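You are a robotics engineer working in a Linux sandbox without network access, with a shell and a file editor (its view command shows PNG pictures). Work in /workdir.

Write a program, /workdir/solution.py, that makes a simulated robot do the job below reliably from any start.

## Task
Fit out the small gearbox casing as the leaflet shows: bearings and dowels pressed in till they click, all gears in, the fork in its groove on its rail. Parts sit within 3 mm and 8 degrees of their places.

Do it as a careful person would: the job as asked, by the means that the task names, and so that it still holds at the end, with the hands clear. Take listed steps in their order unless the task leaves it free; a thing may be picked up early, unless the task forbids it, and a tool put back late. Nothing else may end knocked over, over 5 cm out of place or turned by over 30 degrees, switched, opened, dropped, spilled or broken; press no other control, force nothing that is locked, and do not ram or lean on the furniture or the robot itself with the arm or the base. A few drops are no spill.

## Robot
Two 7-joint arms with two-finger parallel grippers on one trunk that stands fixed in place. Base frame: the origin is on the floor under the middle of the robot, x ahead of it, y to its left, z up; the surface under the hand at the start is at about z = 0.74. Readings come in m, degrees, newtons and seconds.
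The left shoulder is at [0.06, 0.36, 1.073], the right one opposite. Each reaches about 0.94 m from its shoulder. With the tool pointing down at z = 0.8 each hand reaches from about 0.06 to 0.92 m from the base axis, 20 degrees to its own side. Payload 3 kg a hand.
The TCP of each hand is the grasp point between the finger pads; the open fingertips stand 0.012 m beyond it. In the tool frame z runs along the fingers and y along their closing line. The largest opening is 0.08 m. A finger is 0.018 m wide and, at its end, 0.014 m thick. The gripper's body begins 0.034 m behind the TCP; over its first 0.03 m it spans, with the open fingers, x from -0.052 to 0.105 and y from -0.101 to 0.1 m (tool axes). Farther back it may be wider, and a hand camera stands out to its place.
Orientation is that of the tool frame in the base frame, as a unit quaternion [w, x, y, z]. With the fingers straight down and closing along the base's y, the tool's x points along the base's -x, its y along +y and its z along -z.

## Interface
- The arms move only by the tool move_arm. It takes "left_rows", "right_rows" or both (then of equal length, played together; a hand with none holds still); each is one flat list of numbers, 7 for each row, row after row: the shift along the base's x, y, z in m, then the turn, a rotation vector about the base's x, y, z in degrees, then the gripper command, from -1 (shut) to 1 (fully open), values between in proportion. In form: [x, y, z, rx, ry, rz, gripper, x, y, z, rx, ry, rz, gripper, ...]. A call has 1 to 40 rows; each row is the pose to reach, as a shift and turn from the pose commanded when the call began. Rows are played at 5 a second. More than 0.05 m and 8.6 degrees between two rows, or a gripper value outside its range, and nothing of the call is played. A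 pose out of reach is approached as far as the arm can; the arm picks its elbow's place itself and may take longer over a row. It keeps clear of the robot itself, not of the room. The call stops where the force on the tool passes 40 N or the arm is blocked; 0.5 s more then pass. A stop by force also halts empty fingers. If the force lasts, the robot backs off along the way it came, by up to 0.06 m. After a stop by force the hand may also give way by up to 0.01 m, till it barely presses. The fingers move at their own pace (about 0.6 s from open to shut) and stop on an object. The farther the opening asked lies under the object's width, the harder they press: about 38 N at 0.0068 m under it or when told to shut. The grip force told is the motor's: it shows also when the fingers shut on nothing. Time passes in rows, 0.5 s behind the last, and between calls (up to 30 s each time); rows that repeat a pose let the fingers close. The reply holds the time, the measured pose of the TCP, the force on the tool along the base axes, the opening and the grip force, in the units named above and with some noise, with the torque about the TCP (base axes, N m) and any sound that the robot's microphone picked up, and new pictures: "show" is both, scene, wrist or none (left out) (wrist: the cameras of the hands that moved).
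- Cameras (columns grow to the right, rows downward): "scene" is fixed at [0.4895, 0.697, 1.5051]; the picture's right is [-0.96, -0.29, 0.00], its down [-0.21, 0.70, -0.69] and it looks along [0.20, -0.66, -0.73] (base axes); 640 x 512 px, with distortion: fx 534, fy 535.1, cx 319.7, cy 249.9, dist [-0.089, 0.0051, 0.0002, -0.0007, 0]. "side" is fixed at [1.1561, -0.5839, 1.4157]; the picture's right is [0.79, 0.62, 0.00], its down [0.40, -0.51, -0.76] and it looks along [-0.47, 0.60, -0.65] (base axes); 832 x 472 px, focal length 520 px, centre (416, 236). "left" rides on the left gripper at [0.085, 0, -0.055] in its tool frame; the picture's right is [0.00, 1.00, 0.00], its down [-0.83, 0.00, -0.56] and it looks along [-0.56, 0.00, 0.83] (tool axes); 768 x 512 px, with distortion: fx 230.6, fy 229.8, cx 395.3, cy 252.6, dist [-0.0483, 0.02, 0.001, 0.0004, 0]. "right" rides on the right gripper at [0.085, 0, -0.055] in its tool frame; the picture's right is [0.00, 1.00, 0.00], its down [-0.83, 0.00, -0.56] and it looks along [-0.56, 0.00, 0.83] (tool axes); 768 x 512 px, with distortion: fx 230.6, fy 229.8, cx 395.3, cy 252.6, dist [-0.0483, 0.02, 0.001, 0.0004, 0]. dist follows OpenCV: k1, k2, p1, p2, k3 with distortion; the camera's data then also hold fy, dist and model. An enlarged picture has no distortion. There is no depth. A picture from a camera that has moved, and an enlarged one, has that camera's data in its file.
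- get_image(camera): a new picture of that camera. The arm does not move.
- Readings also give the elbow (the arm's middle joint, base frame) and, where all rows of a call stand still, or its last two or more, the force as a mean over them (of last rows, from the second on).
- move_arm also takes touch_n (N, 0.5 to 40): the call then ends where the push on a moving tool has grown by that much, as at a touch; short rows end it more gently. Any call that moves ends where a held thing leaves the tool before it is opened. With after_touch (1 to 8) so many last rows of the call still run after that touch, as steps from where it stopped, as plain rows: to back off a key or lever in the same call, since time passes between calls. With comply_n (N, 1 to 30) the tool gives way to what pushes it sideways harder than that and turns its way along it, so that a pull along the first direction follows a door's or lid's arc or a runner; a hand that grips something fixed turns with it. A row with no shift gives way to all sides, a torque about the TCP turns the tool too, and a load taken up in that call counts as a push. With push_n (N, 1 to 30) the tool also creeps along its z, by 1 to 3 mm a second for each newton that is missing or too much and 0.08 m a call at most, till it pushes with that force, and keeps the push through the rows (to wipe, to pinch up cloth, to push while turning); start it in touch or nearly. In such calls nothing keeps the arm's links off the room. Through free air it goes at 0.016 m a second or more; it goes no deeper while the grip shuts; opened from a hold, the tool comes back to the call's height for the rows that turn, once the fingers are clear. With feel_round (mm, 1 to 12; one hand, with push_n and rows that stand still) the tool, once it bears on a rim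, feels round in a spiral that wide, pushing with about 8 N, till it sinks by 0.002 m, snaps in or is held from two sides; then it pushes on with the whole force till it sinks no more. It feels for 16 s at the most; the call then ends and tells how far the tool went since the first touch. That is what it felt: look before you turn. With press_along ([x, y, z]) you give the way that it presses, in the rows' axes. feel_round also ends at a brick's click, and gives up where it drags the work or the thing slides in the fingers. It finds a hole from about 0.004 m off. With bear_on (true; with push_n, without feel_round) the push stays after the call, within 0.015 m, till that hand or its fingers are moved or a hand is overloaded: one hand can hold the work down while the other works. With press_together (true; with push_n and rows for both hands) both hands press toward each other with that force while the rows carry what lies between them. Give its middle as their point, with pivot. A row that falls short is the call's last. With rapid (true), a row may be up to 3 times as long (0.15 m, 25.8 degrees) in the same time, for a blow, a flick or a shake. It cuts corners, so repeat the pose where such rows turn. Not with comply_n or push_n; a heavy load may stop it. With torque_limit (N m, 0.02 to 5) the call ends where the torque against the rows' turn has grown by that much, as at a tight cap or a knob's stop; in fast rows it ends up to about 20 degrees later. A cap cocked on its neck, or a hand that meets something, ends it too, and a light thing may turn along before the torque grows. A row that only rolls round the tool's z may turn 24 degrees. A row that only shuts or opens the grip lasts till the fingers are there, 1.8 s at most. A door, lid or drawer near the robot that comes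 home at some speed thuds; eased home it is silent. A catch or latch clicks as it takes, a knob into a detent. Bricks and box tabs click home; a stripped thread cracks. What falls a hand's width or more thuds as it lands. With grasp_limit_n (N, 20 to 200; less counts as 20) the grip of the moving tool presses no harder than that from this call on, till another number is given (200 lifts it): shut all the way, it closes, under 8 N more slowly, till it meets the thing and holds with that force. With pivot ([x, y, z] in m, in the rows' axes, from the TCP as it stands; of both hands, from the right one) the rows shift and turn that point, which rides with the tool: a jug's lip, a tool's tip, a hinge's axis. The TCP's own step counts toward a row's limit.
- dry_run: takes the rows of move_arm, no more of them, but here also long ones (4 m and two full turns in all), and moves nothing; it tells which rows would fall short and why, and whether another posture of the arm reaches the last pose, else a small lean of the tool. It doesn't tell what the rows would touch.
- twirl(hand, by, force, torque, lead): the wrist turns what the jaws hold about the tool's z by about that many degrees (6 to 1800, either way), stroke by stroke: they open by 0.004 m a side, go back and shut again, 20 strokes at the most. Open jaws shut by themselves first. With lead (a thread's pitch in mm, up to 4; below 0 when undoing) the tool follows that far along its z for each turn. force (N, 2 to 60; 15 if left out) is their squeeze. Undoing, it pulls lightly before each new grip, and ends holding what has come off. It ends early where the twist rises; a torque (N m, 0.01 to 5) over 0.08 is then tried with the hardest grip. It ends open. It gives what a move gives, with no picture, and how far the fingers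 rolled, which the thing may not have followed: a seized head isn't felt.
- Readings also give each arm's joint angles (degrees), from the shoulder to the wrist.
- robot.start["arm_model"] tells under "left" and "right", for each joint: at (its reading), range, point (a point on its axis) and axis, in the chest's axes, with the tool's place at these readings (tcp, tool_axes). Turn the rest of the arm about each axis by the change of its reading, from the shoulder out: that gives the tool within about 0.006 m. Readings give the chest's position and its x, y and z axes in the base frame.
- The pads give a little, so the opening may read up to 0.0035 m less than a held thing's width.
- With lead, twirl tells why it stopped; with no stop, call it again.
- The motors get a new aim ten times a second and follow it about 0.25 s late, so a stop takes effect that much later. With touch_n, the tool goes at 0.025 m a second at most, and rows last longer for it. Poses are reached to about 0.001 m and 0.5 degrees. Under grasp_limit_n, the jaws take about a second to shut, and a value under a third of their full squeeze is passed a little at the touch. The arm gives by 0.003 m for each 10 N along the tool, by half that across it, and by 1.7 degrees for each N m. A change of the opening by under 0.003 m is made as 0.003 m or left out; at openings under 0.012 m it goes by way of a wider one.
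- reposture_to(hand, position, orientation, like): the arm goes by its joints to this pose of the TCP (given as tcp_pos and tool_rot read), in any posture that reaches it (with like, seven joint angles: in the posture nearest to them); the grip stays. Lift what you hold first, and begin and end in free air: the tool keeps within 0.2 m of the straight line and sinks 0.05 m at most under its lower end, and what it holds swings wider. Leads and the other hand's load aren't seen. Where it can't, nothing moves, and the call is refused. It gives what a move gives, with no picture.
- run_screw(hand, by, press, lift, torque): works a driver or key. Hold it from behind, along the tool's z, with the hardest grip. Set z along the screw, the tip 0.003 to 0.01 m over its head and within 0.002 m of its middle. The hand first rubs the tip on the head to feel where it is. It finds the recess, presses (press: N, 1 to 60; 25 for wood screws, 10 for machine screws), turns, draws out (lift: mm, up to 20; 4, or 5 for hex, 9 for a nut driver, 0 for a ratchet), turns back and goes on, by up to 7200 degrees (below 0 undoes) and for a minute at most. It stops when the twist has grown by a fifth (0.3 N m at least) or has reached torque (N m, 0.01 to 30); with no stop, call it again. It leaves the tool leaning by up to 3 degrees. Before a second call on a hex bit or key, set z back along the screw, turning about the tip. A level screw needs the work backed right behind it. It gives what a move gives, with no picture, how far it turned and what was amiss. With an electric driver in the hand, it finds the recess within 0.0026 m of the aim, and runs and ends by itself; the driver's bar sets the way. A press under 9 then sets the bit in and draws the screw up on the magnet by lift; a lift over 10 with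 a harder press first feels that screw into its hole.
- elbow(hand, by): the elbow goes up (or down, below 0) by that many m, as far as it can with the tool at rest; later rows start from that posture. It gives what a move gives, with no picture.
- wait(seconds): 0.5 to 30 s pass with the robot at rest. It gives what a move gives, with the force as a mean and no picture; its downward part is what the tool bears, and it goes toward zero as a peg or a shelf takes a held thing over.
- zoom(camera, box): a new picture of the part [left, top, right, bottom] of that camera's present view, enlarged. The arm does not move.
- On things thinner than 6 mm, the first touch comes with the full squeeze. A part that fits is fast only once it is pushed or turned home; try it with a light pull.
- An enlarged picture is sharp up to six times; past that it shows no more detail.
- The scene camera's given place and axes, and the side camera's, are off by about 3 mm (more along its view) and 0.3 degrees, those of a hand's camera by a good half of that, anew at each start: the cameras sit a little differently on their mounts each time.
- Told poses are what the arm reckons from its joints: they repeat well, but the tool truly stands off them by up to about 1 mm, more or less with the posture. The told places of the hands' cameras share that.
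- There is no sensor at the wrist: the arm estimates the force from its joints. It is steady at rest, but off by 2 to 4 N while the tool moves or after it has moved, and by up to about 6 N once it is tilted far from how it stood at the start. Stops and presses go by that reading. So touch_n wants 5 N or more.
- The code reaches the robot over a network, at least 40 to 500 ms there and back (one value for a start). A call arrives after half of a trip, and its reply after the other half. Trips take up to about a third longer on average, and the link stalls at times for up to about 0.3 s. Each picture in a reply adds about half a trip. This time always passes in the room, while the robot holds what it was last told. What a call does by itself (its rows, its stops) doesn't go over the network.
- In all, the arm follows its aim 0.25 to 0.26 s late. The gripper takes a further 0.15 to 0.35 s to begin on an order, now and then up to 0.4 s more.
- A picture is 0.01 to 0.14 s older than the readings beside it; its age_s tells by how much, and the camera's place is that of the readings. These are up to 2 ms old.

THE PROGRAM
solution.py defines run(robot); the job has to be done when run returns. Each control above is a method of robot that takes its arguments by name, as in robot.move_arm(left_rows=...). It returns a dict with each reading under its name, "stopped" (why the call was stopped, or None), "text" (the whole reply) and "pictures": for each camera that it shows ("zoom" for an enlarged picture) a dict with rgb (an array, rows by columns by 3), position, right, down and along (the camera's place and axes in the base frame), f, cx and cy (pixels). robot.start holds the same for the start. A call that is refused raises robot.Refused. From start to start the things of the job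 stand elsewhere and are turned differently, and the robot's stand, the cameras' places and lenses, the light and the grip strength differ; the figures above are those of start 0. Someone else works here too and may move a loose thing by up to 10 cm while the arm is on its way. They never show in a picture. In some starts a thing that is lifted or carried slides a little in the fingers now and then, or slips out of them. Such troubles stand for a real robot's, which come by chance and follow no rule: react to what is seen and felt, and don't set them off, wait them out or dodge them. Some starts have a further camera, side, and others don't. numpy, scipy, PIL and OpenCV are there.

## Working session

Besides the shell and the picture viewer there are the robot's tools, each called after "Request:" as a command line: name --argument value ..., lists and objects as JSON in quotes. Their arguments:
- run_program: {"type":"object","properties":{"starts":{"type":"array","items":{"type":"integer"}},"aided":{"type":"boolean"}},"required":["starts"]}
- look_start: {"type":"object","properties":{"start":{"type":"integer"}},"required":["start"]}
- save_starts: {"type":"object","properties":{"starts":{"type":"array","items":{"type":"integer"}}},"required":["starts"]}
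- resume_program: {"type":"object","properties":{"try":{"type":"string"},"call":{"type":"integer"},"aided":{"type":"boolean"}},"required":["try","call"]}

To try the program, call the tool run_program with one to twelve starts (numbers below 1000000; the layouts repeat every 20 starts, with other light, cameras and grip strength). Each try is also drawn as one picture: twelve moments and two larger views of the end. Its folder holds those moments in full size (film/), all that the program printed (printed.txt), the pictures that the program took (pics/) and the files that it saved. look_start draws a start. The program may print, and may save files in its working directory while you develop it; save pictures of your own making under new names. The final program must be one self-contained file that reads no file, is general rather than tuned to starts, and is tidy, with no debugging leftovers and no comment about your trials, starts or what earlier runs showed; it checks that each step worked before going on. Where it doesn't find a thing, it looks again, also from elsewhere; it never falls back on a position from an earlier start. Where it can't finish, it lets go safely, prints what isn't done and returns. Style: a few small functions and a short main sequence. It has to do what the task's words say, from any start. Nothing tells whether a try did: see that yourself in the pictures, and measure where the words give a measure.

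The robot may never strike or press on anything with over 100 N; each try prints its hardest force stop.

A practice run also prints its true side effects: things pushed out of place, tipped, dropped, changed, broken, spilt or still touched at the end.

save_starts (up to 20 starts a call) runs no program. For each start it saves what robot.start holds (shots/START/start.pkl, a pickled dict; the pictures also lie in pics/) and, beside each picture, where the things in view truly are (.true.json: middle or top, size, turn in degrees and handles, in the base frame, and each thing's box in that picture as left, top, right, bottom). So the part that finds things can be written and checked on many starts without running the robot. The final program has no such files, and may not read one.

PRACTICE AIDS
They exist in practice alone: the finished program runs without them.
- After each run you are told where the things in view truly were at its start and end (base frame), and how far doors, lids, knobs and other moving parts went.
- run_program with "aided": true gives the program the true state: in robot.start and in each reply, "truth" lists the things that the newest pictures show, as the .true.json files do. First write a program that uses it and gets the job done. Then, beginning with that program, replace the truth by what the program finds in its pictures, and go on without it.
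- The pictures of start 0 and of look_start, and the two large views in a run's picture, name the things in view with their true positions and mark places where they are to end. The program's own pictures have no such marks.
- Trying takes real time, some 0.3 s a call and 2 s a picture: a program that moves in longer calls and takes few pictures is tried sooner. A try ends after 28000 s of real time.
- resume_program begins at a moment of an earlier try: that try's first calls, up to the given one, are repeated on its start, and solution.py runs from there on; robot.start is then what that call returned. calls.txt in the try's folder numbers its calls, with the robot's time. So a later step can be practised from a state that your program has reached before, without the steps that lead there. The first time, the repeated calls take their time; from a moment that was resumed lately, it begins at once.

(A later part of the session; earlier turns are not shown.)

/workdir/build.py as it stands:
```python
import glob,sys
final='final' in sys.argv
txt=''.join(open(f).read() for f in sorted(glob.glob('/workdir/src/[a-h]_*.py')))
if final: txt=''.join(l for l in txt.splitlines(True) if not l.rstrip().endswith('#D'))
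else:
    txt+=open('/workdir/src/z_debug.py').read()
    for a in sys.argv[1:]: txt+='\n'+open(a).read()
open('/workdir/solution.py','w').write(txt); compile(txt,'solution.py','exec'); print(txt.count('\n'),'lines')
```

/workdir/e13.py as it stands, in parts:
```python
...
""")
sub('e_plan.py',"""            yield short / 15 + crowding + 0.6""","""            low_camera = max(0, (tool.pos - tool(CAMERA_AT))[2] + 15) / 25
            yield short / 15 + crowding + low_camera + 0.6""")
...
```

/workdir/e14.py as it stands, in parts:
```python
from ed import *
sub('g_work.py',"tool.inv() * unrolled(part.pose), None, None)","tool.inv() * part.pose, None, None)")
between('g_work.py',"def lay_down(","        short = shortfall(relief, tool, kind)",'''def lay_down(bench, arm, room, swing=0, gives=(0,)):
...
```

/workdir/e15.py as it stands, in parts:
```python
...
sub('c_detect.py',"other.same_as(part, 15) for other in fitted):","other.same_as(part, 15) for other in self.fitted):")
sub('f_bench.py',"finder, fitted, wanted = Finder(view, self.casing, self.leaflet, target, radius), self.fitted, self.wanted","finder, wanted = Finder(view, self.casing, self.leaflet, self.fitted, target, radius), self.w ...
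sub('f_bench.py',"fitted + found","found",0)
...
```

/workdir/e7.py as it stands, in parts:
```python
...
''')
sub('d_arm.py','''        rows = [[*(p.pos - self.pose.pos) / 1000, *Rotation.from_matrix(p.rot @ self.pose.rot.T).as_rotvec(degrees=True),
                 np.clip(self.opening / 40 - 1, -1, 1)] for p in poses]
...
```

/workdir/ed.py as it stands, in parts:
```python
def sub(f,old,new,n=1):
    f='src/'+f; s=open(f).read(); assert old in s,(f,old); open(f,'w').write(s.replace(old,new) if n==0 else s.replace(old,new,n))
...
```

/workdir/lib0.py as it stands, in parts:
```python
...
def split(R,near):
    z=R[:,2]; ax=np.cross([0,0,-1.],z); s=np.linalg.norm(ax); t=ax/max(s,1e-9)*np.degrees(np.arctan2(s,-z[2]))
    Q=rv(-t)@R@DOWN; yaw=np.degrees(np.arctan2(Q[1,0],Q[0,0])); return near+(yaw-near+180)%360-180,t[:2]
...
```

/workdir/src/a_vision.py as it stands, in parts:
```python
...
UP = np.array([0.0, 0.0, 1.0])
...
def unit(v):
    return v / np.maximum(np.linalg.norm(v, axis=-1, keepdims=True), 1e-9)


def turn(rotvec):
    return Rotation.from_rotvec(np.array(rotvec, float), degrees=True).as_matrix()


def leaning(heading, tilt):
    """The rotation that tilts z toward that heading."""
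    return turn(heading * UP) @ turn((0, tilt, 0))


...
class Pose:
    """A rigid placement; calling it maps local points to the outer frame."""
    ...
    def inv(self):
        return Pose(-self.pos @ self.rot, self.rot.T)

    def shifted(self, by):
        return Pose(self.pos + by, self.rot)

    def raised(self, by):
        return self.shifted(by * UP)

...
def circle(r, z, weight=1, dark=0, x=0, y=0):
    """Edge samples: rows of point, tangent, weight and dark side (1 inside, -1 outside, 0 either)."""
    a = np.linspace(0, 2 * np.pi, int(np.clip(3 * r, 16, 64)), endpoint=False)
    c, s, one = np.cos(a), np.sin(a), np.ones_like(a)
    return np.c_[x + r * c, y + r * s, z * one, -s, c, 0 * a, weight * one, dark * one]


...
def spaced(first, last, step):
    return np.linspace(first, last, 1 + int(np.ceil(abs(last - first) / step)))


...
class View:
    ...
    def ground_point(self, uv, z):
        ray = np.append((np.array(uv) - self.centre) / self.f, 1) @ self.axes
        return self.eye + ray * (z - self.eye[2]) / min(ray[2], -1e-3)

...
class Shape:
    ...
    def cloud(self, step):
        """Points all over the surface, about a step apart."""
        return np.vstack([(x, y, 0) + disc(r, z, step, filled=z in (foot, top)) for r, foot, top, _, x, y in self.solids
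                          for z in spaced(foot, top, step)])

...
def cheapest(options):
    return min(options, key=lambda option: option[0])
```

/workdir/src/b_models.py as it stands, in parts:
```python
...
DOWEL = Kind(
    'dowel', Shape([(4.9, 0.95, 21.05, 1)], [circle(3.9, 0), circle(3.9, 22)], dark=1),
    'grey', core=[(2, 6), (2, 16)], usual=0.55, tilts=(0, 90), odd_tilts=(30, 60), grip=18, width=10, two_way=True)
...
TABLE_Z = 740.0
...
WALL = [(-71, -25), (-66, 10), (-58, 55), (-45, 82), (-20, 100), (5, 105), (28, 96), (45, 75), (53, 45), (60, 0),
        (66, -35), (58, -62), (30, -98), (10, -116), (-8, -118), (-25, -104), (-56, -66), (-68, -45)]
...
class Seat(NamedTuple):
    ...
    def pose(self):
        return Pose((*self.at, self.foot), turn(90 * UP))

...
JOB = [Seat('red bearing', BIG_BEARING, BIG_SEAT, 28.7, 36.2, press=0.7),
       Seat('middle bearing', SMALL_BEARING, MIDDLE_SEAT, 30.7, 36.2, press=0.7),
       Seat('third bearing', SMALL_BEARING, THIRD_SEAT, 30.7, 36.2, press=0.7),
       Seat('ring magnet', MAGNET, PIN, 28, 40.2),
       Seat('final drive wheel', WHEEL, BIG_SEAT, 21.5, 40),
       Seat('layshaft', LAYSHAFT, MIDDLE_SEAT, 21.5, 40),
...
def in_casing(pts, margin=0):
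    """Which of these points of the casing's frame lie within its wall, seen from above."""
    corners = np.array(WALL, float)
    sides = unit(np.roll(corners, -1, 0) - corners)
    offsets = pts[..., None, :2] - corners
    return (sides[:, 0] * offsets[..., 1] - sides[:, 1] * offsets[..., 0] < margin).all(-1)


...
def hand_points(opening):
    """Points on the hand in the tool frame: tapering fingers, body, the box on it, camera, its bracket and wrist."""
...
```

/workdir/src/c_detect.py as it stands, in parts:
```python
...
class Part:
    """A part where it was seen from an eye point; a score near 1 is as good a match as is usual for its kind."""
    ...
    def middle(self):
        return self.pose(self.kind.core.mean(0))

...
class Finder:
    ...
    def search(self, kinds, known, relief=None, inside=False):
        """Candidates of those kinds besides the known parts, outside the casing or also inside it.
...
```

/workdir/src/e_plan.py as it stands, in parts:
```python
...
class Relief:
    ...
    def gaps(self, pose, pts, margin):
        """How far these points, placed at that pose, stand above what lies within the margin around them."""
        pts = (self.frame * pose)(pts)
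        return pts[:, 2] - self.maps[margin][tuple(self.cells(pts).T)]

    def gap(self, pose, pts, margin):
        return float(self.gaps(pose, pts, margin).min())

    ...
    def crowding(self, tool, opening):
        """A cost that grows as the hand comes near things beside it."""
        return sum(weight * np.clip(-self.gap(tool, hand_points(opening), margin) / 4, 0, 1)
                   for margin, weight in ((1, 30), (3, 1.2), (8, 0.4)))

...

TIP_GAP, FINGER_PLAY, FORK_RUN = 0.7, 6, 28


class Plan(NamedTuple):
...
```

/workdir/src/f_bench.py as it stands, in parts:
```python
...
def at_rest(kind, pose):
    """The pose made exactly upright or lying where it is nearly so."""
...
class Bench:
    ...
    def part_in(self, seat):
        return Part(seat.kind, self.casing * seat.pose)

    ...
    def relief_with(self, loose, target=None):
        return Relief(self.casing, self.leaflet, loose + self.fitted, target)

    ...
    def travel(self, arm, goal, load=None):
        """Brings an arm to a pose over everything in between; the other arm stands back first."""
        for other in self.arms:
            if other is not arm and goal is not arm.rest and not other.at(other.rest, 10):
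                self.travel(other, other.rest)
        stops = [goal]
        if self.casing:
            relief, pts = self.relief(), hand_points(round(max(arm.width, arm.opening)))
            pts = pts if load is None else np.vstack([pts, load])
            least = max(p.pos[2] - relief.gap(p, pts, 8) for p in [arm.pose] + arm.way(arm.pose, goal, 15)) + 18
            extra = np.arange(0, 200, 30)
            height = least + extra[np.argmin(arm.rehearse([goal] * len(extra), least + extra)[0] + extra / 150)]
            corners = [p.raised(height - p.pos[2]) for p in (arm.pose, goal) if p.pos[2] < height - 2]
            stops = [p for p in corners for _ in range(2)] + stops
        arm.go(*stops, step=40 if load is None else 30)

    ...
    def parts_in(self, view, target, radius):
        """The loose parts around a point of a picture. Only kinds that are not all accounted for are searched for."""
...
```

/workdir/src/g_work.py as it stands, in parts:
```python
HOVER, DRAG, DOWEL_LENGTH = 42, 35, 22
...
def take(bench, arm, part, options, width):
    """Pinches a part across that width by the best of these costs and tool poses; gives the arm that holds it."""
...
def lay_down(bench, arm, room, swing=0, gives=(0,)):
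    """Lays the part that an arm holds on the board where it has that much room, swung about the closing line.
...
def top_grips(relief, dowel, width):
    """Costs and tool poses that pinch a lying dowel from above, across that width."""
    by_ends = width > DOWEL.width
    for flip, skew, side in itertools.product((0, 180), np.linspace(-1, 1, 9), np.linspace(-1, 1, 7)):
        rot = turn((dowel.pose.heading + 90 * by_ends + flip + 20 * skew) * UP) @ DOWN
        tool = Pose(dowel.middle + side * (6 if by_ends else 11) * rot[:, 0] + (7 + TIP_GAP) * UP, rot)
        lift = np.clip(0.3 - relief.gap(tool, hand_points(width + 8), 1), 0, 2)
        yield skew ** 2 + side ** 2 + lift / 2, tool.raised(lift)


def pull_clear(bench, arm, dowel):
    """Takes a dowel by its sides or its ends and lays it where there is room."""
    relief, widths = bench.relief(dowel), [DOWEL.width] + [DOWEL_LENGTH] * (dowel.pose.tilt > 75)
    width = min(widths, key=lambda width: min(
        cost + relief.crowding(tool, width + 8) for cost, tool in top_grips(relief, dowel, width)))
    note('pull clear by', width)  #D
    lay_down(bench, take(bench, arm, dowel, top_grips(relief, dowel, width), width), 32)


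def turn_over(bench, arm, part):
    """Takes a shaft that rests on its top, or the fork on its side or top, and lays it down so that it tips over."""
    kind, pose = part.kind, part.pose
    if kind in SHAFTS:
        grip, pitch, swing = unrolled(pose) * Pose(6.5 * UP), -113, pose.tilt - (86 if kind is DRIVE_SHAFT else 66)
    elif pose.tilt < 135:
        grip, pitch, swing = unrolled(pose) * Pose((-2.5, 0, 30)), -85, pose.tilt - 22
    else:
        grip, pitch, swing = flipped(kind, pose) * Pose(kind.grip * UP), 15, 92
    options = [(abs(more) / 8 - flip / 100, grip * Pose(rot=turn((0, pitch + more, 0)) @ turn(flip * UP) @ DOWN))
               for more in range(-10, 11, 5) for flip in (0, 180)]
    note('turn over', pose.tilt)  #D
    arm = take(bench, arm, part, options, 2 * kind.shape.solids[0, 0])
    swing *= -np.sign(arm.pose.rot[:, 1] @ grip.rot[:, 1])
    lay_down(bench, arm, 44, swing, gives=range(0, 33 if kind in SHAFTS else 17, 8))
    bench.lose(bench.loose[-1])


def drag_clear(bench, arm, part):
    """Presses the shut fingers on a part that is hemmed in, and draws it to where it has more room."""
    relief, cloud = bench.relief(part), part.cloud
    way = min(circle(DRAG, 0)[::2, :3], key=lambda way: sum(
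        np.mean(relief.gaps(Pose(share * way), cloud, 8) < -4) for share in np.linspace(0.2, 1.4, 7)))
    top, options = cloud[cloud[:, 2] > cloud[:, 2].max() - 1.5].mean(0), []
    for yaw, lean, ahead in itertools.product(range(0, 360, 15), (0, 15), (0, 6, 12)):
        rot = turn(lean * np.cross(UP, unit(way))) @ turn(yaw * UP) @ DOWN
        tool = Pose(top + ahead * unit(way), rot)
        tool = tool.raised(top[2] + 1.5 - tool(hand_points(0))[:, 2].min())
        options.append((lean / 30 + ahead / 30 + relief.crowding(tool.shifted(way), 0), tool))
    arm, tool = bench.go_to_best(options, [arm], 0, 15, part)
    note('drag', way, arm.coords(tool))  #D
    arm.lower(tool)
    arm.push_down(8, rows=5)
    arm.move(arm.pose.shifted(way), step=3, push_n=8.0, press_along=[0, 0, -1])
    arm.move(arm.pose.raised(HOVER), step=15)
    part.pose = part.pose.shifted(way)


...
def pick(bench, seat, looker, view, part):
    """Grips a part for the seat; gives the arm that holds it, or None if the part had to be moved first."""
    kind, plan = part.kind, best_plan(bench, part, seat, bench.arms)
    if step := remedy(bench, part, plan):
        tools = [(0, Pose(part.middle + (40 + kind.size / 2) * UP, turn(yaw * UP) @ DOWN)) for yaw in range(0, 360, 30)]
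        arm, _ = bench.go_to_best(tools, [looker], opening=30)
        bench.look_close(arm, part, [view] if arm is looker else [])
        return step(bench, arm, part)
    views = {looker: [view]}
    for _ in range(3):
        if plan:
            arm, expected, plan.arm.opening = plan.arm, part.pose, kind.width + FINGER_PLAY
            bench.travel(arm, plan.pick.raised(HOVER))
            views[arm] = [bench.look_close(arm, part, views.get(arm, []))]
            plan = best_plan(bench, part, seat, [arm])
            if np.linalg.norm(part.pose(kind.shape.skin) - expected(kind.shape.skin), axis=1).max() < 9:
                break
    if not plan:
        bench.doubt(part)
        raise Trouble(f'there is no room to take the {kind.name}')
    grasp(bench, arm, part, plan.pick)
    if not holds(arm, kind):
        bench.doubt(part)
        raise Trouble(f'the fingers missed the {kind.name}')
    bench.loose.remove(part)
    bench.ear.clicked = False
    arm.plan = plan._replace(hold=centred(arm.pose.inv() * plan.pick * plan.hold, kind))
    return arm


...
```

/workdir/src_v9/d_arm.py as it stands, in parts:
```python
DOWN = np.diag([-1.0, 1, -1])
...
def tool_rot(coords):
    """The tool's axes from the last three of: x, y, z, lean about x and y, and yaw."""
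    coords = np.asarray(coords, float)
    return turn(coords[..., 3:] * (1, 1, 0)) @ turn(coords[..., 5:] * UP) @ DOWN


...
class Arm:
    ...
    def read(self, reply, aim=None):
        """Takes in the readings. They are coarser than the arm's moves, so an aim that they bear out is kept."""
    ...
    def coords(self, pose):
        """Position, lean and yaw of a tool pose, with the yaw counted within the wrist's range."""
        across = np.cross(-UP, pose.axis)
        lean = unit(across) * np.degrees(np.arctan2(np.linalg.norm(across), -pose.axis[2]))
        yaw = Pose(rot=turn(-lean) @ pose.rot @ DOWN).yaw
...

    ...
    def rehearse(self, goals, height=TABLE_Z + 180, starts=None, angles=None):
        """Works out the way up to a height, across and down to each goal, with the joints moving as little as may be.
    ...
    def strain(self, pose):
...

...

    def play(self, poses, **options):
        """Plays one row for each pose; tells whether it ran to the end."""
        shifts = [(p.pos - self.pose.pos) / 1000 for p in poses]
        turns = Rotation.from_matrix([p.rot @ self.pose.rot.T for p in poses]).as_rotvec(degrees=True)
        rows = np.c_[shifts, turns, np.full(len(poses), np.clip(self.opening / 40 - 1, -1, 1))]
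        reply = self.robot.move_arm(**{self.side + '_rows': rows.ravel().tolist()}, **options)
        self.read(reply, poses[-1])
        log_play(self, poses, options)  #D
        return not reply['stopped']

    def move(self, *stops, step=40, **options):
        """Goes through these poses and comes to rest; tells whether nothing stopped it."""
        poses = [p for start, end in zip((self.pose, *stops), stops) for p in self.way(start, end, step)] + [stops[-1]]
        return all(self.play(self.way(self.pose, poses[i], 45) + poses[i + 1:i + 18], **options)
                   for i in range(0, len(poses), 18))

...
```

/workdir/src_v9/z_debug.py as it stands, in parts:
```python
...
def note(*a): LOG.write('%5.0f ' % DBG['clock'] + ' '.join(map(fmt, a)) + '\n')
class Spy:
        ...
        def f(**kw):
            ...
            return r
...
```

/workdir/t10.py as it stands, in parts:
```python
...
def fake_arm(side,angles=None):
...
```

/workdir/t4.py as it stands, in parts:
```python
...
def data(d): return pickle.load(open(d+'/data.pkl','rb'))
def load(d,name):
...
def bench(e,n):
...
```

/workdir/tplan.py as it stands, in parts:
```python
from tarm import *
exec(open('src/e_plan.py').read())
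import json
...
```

View /workdir/m1.png

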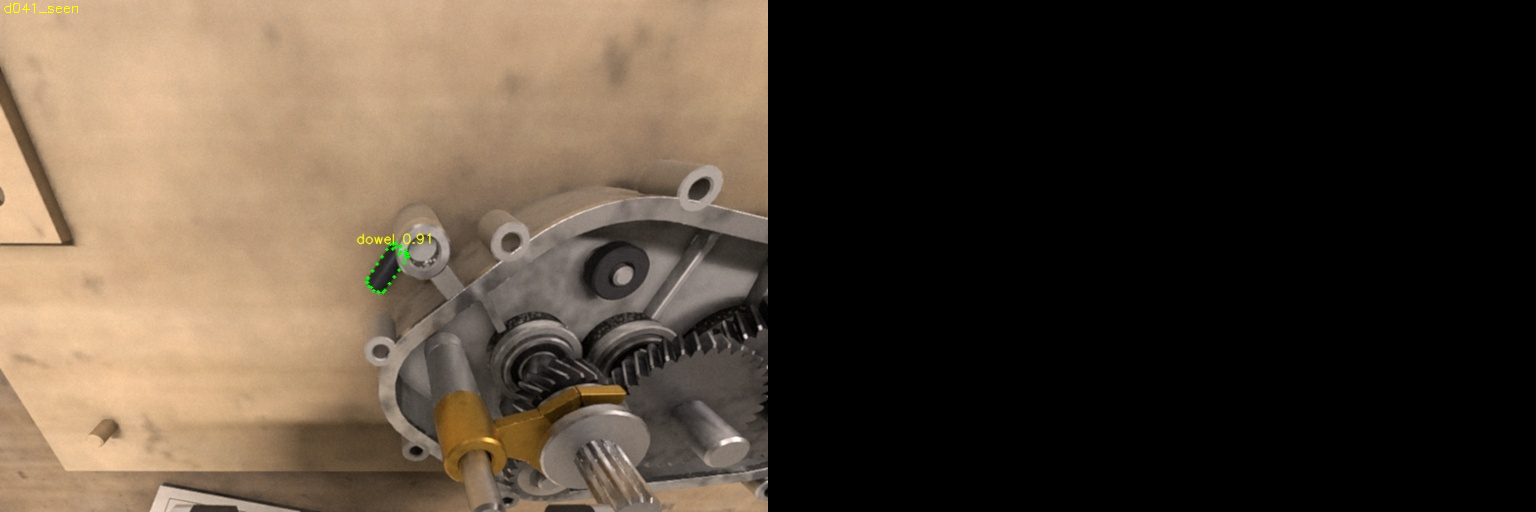

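```bash
cd /workdir && python build.py && cat > t29.py <<'EOF'
from t4 import *
import re
n=0; runs=0; via={}
for d in sorted(glob.glob('runs/01[4-9]_*')+glob.glob('runs/02*_*')+glob.glob('runs/03[01]_*')):
    if not os.path.exists(d+'/data.pkl'): continue
    D=data(d); c=Pose(*[e for e in D.values() if 'casing' in e][-1]['casing']); L=open(d+'/log.txt').read().split('\n'); seat=''; runs+=1; dest=''
    for i,l in enumerate(L):
        if '=====' in l: seat=l.split('=====')[1].strip()
        m=re.search(r'-> (.*) contact',l)
        if m: dest=m.group(1)
        if ' check est' in l and d>'runs/024': via[seat,dest]=via.get((seat,dest),0)+1
        if 'left the tool' in l:
            p=c.inv()([float(x) for x in re.search(r' at \((\S+) (\S+) (\S+)\)',l).groups()]); n+=1
            if in_casing(p,45):
                fin=[x for x in L[i:] if 'part est' in x]; f=re.search(r'est \((\S+) (\S+) (\S+)\) tilt (\S+)',fin[0]) if fin else None
                print(d[5:],l.split()[0],seat,'->',dest,p.round(),in_casing(p),'refound',f and (int(fin[0].split()[0])-int(l.split()[0]),c.inv()([float(x) for x in f.groups()[:3]]).round(),f.group(4)),open(d+'/printed.txt').read().count('Not done'))
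print(n,'drops in',runs); print({k:v for k,v in via.items() if k[0]!=k[1] or 'far' in k[0]})
EOF
export OMP_NUM_THREADS=1 OPENBLAS_NUM_THREADS=1; python t29.py
```

```text
2021 lines
014_start39 137 red bearing -> red bearing [ 1. 52. 71.] True refound (15, array([ -81., -203.,   18.]), '0.00') 1
019_start54 83 red bearing -> red bearing [ 1. 51. 70.] True refound (19, array([-125., -195.,   18.]), '0.00') 0
019_start54 490 selector fork -> selector fork [ -13. -161.  140.] False refound (16, array([ -29., -159.,   23.]), '17.96') 0
020_start55 142 middle bearing -> middle bearing [-1. -1. 70.] True refound (18, array([-143.,   52.,   18.]), '0.00') 0
024_start100 157 third bearing -> third bearing [-21. -92. 106.] True refound None 1
026_start131 322 layshaft -> layshaft [  3.  32. 180.] True refound (40, array([ 22., 129.,  62.]), '128.66') 1
027_start148 123 red bearing -> red bearing [-2. 54. 70.] True refound (25, array([-133.,   55.,   17.]), '0.00') 0
028_start160 75 red bearing -> red bearing [-2. 50. 71.] True refound (19, array([-130.,  -87.,   19.]), '0.00') 0
028_start166 121 red bearing -> red bearing [ 1. 52. 71.] True refound (23, array([ -70., -195.,   18.]), '0.00') 0
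029_start225 473 selector fork -> selector fork [  -2. -135.  147.] False refound (21, array([   3., -158.,   24.]), '18.57') 0
030_start181 143 middle bearing -> middle bearing [-0. -0. 69.] True refound (20, array([-118.,   -3.,   19.]), '0.00') 0
030_start187 323 reverse gear -> reverse gear [ 40. -84. 131.] True refound (33, array([  66., -115.,   19.]), '0.00') 1
031_start208 202 middle bearing -> middle bearing [-72.  31.  93.] False refound (19, array([-94.,  40.,  18.]), '0.00') 0
62 drops in 131
{('far dowel', 'near boss'): 69, ('far dowel', 'far dowel'): 90, ('layshaft', 'shaft hole'): 1}
```

```bash
cd /workdir && cat > t30.py <<'EOF'
from t10 import *
d='runs/033_start187'; v,e=load(d,'d015_seen'); b=bench(e,11); b.lost=DOWEL; b.drops=[b.part_in(JOB[11])]
b.loose=b.parts_in(v,v.ground_point((384,256),760),140); p=b.loose[0]; p.pose=at_rest(DOWEL,p.pose) or p.pose; p.pose=p.pose.raised(757-p.middle[2])
print(b.casing.inv()(p.middle),p.pose.heading,p.pose.tilt)
relief=b.relief(p); cloud=p.cloud
way = min(circle(DRAG, 0)[::2, :3], key=lambda way: sum(np.mean(relief.gaps(Pose(share * way), cloud, 8) < -4) for share in np.linspace(0.2, 1.4, 7)))
print(way)
top=cloud[cloud[:, 2] > cloud[:, 2].max() - 1.5].mean(0); O=[]
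for yaw, lean, ahead in itertools.product(range(0, 360, 15), (0, 15,30), (0, 3,6, 12)):
    rot = turn(lean * np.cross(UP, unit(way))) @ turn(yaw * UP) @ DOWN
    tool = Pose(top + ahead * unit(way), rot)
    tool = tool.raised(top[2] + 1.5 - tool(hand_points(0))[:, 2].min())
    O.append((round(relief.crowding(tool,0),1),round(relief.crowding(tool.shifted(way),0),1),yaw,lean,ahead))
print(sorted(O)[:12])
EOF
export OMP_NUM_THREADS=1 OPENBLAS_NUM_THREADS=1; python t30.py
```

```text
[  11.92860536 -233.30999723   17.23506898] 144.1426107089314 12.598065816714593
[35.  0.  0.]
[(np.float64(0.0), np.float64(0.0), 0, 0, 0), (np.float64(0.0), np.float64(0.0), 0, 0, 3), (np.float64(0.0), np.float64(0.0), 0, 0, 6), (np.float64(0.0), np.float64(0.0), 0, 0, 12), (np.float64(0.0), np.float64(0.0), 0, 15, 0), (np.float64(0.0), np.float64(0.0), 0, 15, 3), (np.float64(0.0), np.float64(0.0), 0, 15, 6), (np.float64(0.0), np.float64(0.0), 0, 15, 12), (np.float64(0.0), np.float64(0.0), 0, 30, 0), (np.float64(0.0), np.float64(0.0), 0, 30, 3), (np.float64(0.0), np.float64(0.0), 0, 30, 6), (np.float64(0.0), np.float64(0.0), 0, 30, 12)]
```

```bash
cd /workdir && python - <<'EOF'
s=open('t30.py').read().split('\n')
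s[2]="p=Part(DOWEL,Pose((636.3,-211,757),leaning(-34,90))*Pose(-11*UP)); b.loose=[p]"
s[-2]="    O.append((round(float(relief.crowding(tool,0)),1),round(float(relief.crowding(tool.shifted(way),0)),1),yaw,lean,ahead))"
s=[l.replace("    O.append((round(relief.crowding(tool,0),1),round(relief.crowding(tool.shifted(way),0),1),yaw,lean,ahead))","    O.append((round(float(relief.crowding(tool,0)),1),round(float(relief.crowding(tool.shifted(way),0)),1),yaw,lean,ahead))") for l in open('t30.py').read().split('\n')]
s[2]="p=Part(DOWEL,Pose((636.3,-211,757),leaning(-34,90))*Pose(-11*UP)); b.loose=[p]"
open('t30.py','w').write('\n'.join(s))
EOF
export OMP_NUM_THREADS=1 OPENBLAS_NUM_THREADS=1; python t30.py; ls runs/033_start187/pics | head -8; ls runs/033_start187/pics | grep -c zoom.png
```

```text
[ -39.11805286 -116.93240272   17.00987676] -34.00000000000001 89.99999999999999
[-6.4293957e-15 -3.5000000e+01  0.0000000e+00]
[(1.6, 0.0, 30, 30, 12), (1.6, 0.0, 45, 15, 12), (1.6, 0.0, 45, 30, 12), (1.6, 0.0, 210, 30, 12), (14.2, 0.4, 0, 15, 12), (14.2, 0.4, 180, 15, 12), (17.4, 0.0, 225, 30, 12), (31.6, 0.0, 0, 30, 0), (31.6, 0.0, 0, 30, 3), (31.6, 0.0, 0, 30, 6), (31.6, 0.0, 0, 30, 12), (31.6, 0.0, 15, 0, 3)]
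405_zoom.json
405_zoom.png
406_left.json
406_left.png
407_right.json
407_right.png
410_zoom.json
410_zoom.png
27
```

```bash
cd /workdir && cat > e16.py <<'EOF'
from ed import *
sub('d_arm.py','''    def play(self, poses, **options):
''','''    def path(self, stops, step):
        return [pose for start, end in zip((self.pose, *stops), stops) for pose in self.way(start, end, step)]

    def play(self, poses, **options):
''')
sub('d_arm.py',"poses = [p for start, end in zip((self.pose, *stops), stops) for p in self.way(start, end, step)] + [stops[-1]]","poses = self.path(stops, step) + [stops[-1]]")
sub('f_bench.py','''        stops = [goal]
        if self.casing:
''','''        stops = [goal] if load is None else [*byway(arm, self.casing, goal), goal]
        if self.casing:
''')
sub('f_bench.py',"for p in [arm.pose] + arm.way(arm.pose, goal, 15)) + 18","for p in [arm.pose] + arm.path(stops, 15)) + 18")
sub('f_bench.py','''            corners = [p.raised(height - p.pos[2]) for p in (arm.pose, goal) if p.pos[2] < height - 2]
            stops = [p for p in corners for _ in range(2)] + stops
''','''            up, over = ([p.raised(height - p.pos[2])] * 2 * int(p.pos[2] < height - 2) for p in (arm.pose, goal))
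            stops = up + [p.raised(max(0, height - p.pos[2])) for p in stops[:-1]] + over + [goal]
''')
sub('e_plan.py','''TIP_GAP, FINGER_PLAY, FORK_RUN = 0.7, 6, 28
''','''TIP_GAP, FINGER_PLAY, FORK_RUN = 0.7, 6, 28
WAYPOINTS = [(20, -165, 0), (-100, -140, 0), (-115, -25, 0), (-90, 115, 0), (20, 150, 0)]
''')
s=open('src/e_plan.py').read()
s=s.rstrip('\n')+'''


def byway(arm, casing, goal):
    """The tool poses by which a part is carried round the open casing, where that is worth the way."""
    def measured(route):
        pts = np.array([arm.pose.pos, *route, goal.pos]) * (1, 1, 0)
        lengths = np.linalg.norm(np.diff(pts, axis=0), axis=1) + 30
        over = in_casing(casing.inv()(np.linspace(pts[:-1], pts[1:], 30)), 15).mean(0)
        return lengths @ (1 + 6 * over), route, np.cumsum(lengths) / lengths.sum()

    first, last = arm.coords(arm.pose), arm.coords(goal)
    routes = (route for count in range(5) for route in itertools.permutations(casing(WAYPOINTS), count))
    _, route, shares = cheapest(map(measured, routes))
    between = first + np.outer(shares, last - first)
    poses = [Pose((*point[:2], coords[2]), tool_rot(coords)) for point, coords in zip(route, between)]
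    return [pose for pose in poses if arm.strain(pose.raised(max(0, TABLE_Z + 160 - pose.pos[2]))) < 4]
'''
open('src/e_plan.py','w').write(s)
sub('g_work.py','''        tools = [(0, Pose(part.middle + (40 + kind.size / 2) * UP, turn(yaw * UP) @ DOWN)) for yaw in range(0, 360, 30)]
''','''        tools = [(higher / 20, Pose(part.middle + (40 + kind.size / 2 + higher) * UP, turn(yaw * UP) @ DOWN))
                 for yaw in range(0, 360, 30) for higher in (0, 30, 60)]
''')
between('g_work.py',"    for flip, skew, side in itertools.product((0, 180)","def pull_clear(",'''    for flip, skew, side, lean in itertools.product((0, 180), spaced(-1, 1, 0.25), spaced(-1, 1, 0.34), range(-2, 3)):
        rot = turn((dowel.pose.heading + 90 * by_ends + flip + 20 * skew) * UP) @ turn((0, 12 * lean, 0)) @ DOWN
        tool = Pose(dowel.middle + side * (6 if by_ends else 11) * rot[:, 0] - (7 + TIP_GAP) * rot[:, 2], rot)
        lift = np.clip(0.3 - relief.gap(tool, hand_points(width + 8), 1), 0, 2 + abs(lean))
        yield skew ** 2 + side ** 2 + lift / 2 + abs(lean) / 2, tool.raised(lift)


''')
EOF
python e16.py && python build.py && grep -n '.\{121,\}' src/[a-h]_*.py | grep -v '#D$'
cat > t31.py <<'EOF'
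from t10 import *
d='runs/033_start187'; v,e=load(d,'d015_seen'); b=bench(e,11); b.arms=[fake_arm('left'),fake_arm('right')]
for a,z in (((-56,-104),(62,86)),((25,260),(0,-46)),((-95,160),(0,-88)),((15,170),(0,0)),((-125,-195),(0,52)),((-20,-350),(62,86)),((-20,-350),(-56,-104)),((50,-180),(34,-46)),((-90,250),(0,52)),((-20,-190),(0,0)),((0,-280),(0,-116))):
  for arm in b.arms[:1] if a[1]>-120 else b.arms[1:]:
    arm.pose=Pose(b.casing((*a,60)),DOWN); t=time.time(); w=byway(arm,b.casing,Pose(b.casing((*z,130)),turn(60*UP)@DOWN))
    print(a,z,arm.side,[(b.casing.inv()(p.pos).round().tolist(),round(arm.coords(p)[5])) for p in w],'%.2f'%(time.time()-t))
# dowels against the wall
W=np.array(WALL,float); t=time.time()
for i in range(len(W)):
    a,z=W[i],W[(i+1)%len(W)]; u=unit(z-a); m=(a+z)/2+np.array([u[1],-u[0]])*(-1)*-1*10.5
    if in_casing(m): m=(a+z)/2-np.array([u[1],-u[0]])*10.5
    p=Part(DOWEL,b.casing*Pose((*m,17),leaning(np.degrees(np.arctan2(u[1],u[0])),90))*Pose(-11*UP)); b.loose=[p]; r=b.relief(p)
    inside=r.gap(Pose(),p.cloud[p.cloud[:,2]>756],3)
    print(m.round(),'%.0f'%inside,[(w,'%.1f'%min(c+r.crowding(tl,w+8) for c,tl in top_grips(r,p,w))) for w in (10,22)],end=' | ')
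print(time.time()-t)
EOF
export OMP_NUM_THREADS=1 OPENBLAS_NUM_THREADS=1; python t31.py
```

```text
2042 lines
(-56, -104) (62, 86) left [] 0.08
(25, 260) (0, -46) left [([-115.0, -25.0, 109.0], 42)] 0.05
(-95, 160) (0, -88) left [([-100.0, -140.0, 109.0], 42)] 0.05
(15, 170) (0, 0) left [] 0.04
(-125, -195) (0, 52) right [([-90.0, 115.0, 110.0], 43)] 0.05
(-20, -350) (62, 86) right [([-100.0, -140.0, 83.0], 19), ([-90.0, 115.0, 108.0], 41), ([20.0, 150.0, 121.0], 52)] 0.06
(-20, -350) (-56, -104) right [] 0.02
(50, -180) (34, -46) right [] 0.02
(-90, 250) (0, 52) left [] 0.02
(-20, -190) (0, 0) right [([-115.0, -25.0, 102.0], 36)] 0.03
(0, -280) (0, -116) right [] 0.02
[-79.  -6.] -39 [(10, '32.6'), (22, '32.6')] | [-72.  34.] -39 [(10, '32.6'), (22, '2.6')] | [-61.  73.] -39 [(10, '32.6'), (22, '32.6')] | [-39. 100.] -39 [(10, '32.6'), (22, '2.6')] | [-10. 113.] -39 [(10, '32.6'), (22, '32.6')] | [ 20. 110.] -39 [(10, '32.6'), (22, '32.6')] | [45. 92.] -54 [(10, '32.6'), (22, '32.6')] | [59. 63.] -39 [(10, '32.6'), (22, '32.6')] | [67. 24.] -39 [(10, '32.6'), (22, '32.6')] | [ 73. -16.] -39 [(10, '32.6'), (22, '32.6')] | [ 72. -51.] -39 [(10, '32.6'), (22, '5.0')] | [ 52. -86.] -39 [(10, '32.6'), (22, '32.6')] | [  27. -115.] -39 [(10, '32.6'), (22, '32.6')] | [   2. -127.] -39 [(10, '32.6'), (22, '15.1')] | [ -23. -119.] -39 [(10, '32.6'), (22, '32.6')] | [-49. -92.] -39 [(10, '32.6'), (22, '32.6')] | [-71. -61.] -39 [(10, '32.6'), (22, '32.6')] | [-80. -37.] -39 [(10, '32.6'), (22, '32.6')] | 9.656841039657593
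```

```bash
cd /workdir && cat > t31.py <<'EOF'
from t10 import *
d='runs/033_start187'; v,e=load(d,'d015_seen'); b=bench(e,11); b.arms=[fake_arm('left'),fake_arm('right')]
arm=b.arms[0]; arm.pose=Pose(b.casing((-56,-104,60)),DOWN)
print([arm.strain(Pose(b.casing(np.add(w,(0,0,160))),DOWN)) for w in WAYPOINTS], b.casing.pos)
arm.pose=arm.rest; arm.angles=arm.rehearse([Pose(b.casing((-56,-104,60)),DOWN)])[1][0]; arm.pose=Pose(b.casing((-56,-104,60)),DOWN); print(arm.angles)
print([b.casing.inv()(p.pos).round() for p in byway(arm,b.casing,Pose(b.casing((62,86,130)),turn(60*UP)@DOWN))])
rng=np.random.default_rng(0); W=np.array(WALL,float); r0=b.relief_with([]); out=[]
for k in range(40):
    i=rng.integers(len(W)); a,z=W[i],W[(i+1)%len(W)]; u=unit(z-a); n=np.array([u[1],-u[0]]); m=a+(z-a)*rng.random(); h=np.degrees(np.arctan2(u[1],u[0]))+rng.normal()*25
    for s in np.arange(4,40,0.5):
        p=Part(DOWEL,b.casing*Pose((*(m+s*n),17),leaning(h,90))*Pose(-11*UP))
        if r0.gap(Pose(),p.cloud,1)>-3: break
    b.loose=[p]; r=b.relief(p)
    c=[(cost+r.crowding(tl,w+8),round(180-tl.tilt)) for w in (10,22) for cost,tl in top_grips(r,p,w)]
    out.append((min(c)[0],min(x[0] for x in c if x[1]==0)))
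    print((m+s*n).round(),'%.0f/%.0f'%out[-1],end=' | ')
out=np.array(out); print((out<9).mean(0))
EOF
export OMP_NUM_THREADS=1 OPENBLAS_NUM_THREADS=1; python t31.py
```

```text
[np.float64(306.0), np.float64(6.0), np.float64(306.0), np.float64(306.0), np.float64(6.0)] [675.20865004 -94.04322111 739.76493102]
[ 32.68523722  71.16847855  25.52118975  48.61824884 -26.81016955
  64.68726586  53.63959554]
[array([-115.,  -25.,   76.]), array([-90., 115.,  98.]), array([ 20., 150., 117.])]
[ -3. -69.] 33/33 | [ 26. -38.] 33/33 | [ 10. -60.] 33/33 | [-28. -35.] 33/33 | [-12.  61.] 33/33 | [ 17. -87.] 33/33 | [-21. -46.] 33/33 | [-14.  55.] 33/33 | [ 8. 61.] 33/33 | [-29.  -8.] 33/33 | [-12. -79.] 33/33 | [ 9. 57.] 33/33 | [ -6. -64.] 33/33 | [-11. -82.] 33/33 | [ 6. 61.] 33/33 | [12. 60.] 33/33 | [ -3. -74.] 33/33 | [ 25. -33.] 33/33 | [-4. 66.] 33/33 | [-23. -45.] 33/33 | [ 9. 58.] 33/33 | [ 16. -87.] 33/33 | [ 25. -36.] 33/33 | [-19.  44.] 33/33 | [ 27. -29.] 33/33 | [11. 47.] 33/33 | [-24. -42.] 33/33 | [ -4. -75.] 33/33 | [ 27. -39.] 33/33 | [  0. -72.] 33/33 | [13. 51.] 33/33 | [-31. -24.] 33/33 | [13. 41.] 33/33 | [ 25. -32.] 33/33 | [-23. -44.] 33/33 | [-33. -27.] 33/33 | [-21. -46.] 33/33 | [-27.   3.] 33/33 | [ 26. -38.] 33/33 | [-30. -30.] 33/33 | [0. 0.]
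```

```bash
cd /workdir && sed -i 's/n=np.array(\[u\[1\],-u\[0\]\])/n=np.array([-u[1],u[0]])/' t31.py; export OMP_NUM_THREADS=1 OPENBLAS_NUM_THREADS=1; python t31.py | tail -1
```

```text
[ -64. -118.] 1/1 | [ 69. -71.] 33/33 | [ 53. -93.] 33/33 | [-76. -62.] 5/33 | [-23. 117.] 33/33 | [ -23. -135.] 4/33 | [-68. -84.] 33/33 | [-50. 105.] 3/3 | [78. 80.] 3/33 | [-83.  -0.] 33/33 | [  -6. -133.] 5/33 | [ 67. 104.] 4/33 | [ -68. -114.] 0/0 | [  24. -120.] 33/33 | [ 63. 108.] 5/33 | [ 34. 115.] 33/33 | [  39. -121.] 4/33 | [ 84. -50.] 2/33 | [ 19. 124.] 33/33 | [-77. -76.] 9/33 | [80. 77.] 3/33 | [ -24. -135.] 4/33 | [ 83. -53.] 2/33 | [-68.  68.] 2/2 | [ 82. -45.] 5/33 | [62. 61.] 33/33 | [-77. -72.] 10/33 | [  34. -118.] 33/33 | [ 81. -30.] 33/33 | [  49. -110.] 4/33 | [73. 99.] 3/11 | [-88. -33.] 2/2 | [64. 55.] 33/33 | [ 80. -23.] 33/33 | [-78. -75.] 5/33 | [-82. -55.] 4/10 | [-68. -84.] 33/33 | [-79.  10.] 33/33 | [ 78. -29.] 33/33 | [-86. -38.] 33/33 | [0.55  0.125]
```

```bash
cd /workdir && cat > e17.py <<'EOF'
from ed import *
between('g_work.py',"def pull_clear(","def turn_over(",'''def pull_clear(bench, arm, dowel):
    """Takes a dowel by its sides or its ends and lays it where there is room; rolls it a little if it is hemmed in."""
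    relief, widths = bench.relief(dowel), [DOWEL.width] + [DOWEL_LENGTH] * (dowel.pose.tilt > 75)
    least, width = min((cost + relief.crowding(tool, width + 8), width)
                       for width in widths for cost, tool in top_grips(relief, dowel, width))
    note('pull clear by', width, least)  #D
    if least > 9:
        return drag_clear(bench, arm, dowel, share=0.4)
    lay_down(bench, take(bench, arm, dowel, top_grips(relief, dowel, width), width), 32)


''')
sub('g_work.py',"def drag_clear(bench, arm, part):","def drag_clear(bench, arm, part, share=1):")
sub('g_work.py','''    way = min(circle(DRAG, 0)[::2, :3], key=lambda way: sum(
        np.mean(relief.gaps(Pose(share * way), cloud, 8) < -4) for share in np.linspace(0.2, 1.4, 7)))
''','''    way = share * min(circle(DRAG, 0)[::2, :3], key=lambda way: sum(
        np.mean(relief.gaps(Pose(k * way), cloud, 8) < -4) for k in np.linspace(0.2, 1.4, 7)))
''')
sub('g_work.py',"itertools.product(range(0, 360, 15), (0, 15), (0, 6, 12))","itertools.product(range(0, 360, 15), (0, 15, 30), (0, 6, 9, 12))")
EOF
python e17.py && python build.py x6.py && grep -n '.\{121,\}' src/[a-h]_*.py | grep -v '#D$'
```

```text
2057 lines
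```

Request:
resume_program --try "031_start187" --call 358 --aided true

```text
start 187: the program ran to its end; ended at 1870 s after 467 calls; force stops 0; side effects: none; picture: runs/034_start187/film.png
truly, at the start (base frame, m): ring magnet middle [0.56, -0.198, 0.757], turned 141.0 degrees; final drive wheel middle [0.585, 0.155, 0.789], turned -90.0 degrees; two-gear layshaft middle [0.69, 0.075, 0.791], turned -90.0 degrees; reverse gear middle [0.733, -0.287, 0.758], turned 78.0 degrees; grooved drive shaft middle [0.64, 0.233, 0.79], turned 141.0 degrees; bronze selector fork middle [0.682, -0.379, 0.763], turned 35.0 degrees; selector rail middle [0.58, 0.065, 0.797], turned -90.0 degrees; red-sealed bearing middle [0.549, -0.099, 0.758], turned 76.0 degrees; small sealed bearing middle [0.55, -0.29, 0.757], turned -90.0 degrees; small sealed bearing middle [0.661, -0.277, 0.757], turned -35.0 degrees; locating dowel middle [0.63, -0.346, 0.757], turned -177.0 degrees; locating dowel middle [0.638, -0.447, 0.745], turned -118.0 degrees; casing parts board middle [0.64, -0.1, 0.756], turned -90.0 degrees; small gearbox casing middle [0.673, -0.099, 0.785], turned -90.0 degrees
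truly, at the end (base frame, m): ring magnet middle [0.632, -0.117, 0.773], turned 141.0 degrees; final drive wheel middle [0.676, -0.043, 0.797], turned -91.0 degrees; two-gear layshaft middle [0.675, -0.095, 0.799], turned -90.0 degrees; reverse gear middle [0.709, -0.14, 0.807], turned 3.0 degrees; grooved drive shaft middle [0.675, -0.14, 0.812], turned 72.0 degrees; bronze selector fork middle [0.675, -0.162, 0.826], turned -90.0 degrees; selector rail middle [0.676, -0.182, 0.817], turned -135.0 degrees; small sealed bearing middle [0.675, -0.095, 0.775], turned -30.0 degrees; small sealed bearing middle [0.675, -0.141, 0.775], turned -20.0 degrees; locating dowel middle [0.625, -0.274, 0.757], turned -116.0 degrees; locating dowel middle [0.738, -0.008, 0.797], turned -118.0 degrees; small gearbox casing middle [0.673, -0.099, 0.785], turned -90.0 degrees; casing parts board middle [0.64, -0.1, 0.756], turned -90.0 degrees; gearbox leaflet middle [0.942, -0.193, 0.873], turned -106.0 degrees
near dowel: the place is out of reach
near dowel: there is no room to take the dowel
near dowel: there is no room to take the dowel
near dowel: there is no room to take the dowel
near dowel: the fingers missed the dowel
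near dowel: no dowel was found
near dowel: there is no room to take the dowel
near dowel: there is no room to take the dowel
near dowel: there is no room to take the dowel
near dowel: there is no room to take the dowel
near dowel: the dowel is no longer where it was seen
False
WRONG red bearing 999.0 0
WRONG near dowel 86.1 90
fitted 11 clock 1868.6 cpu 301 calls 456
```

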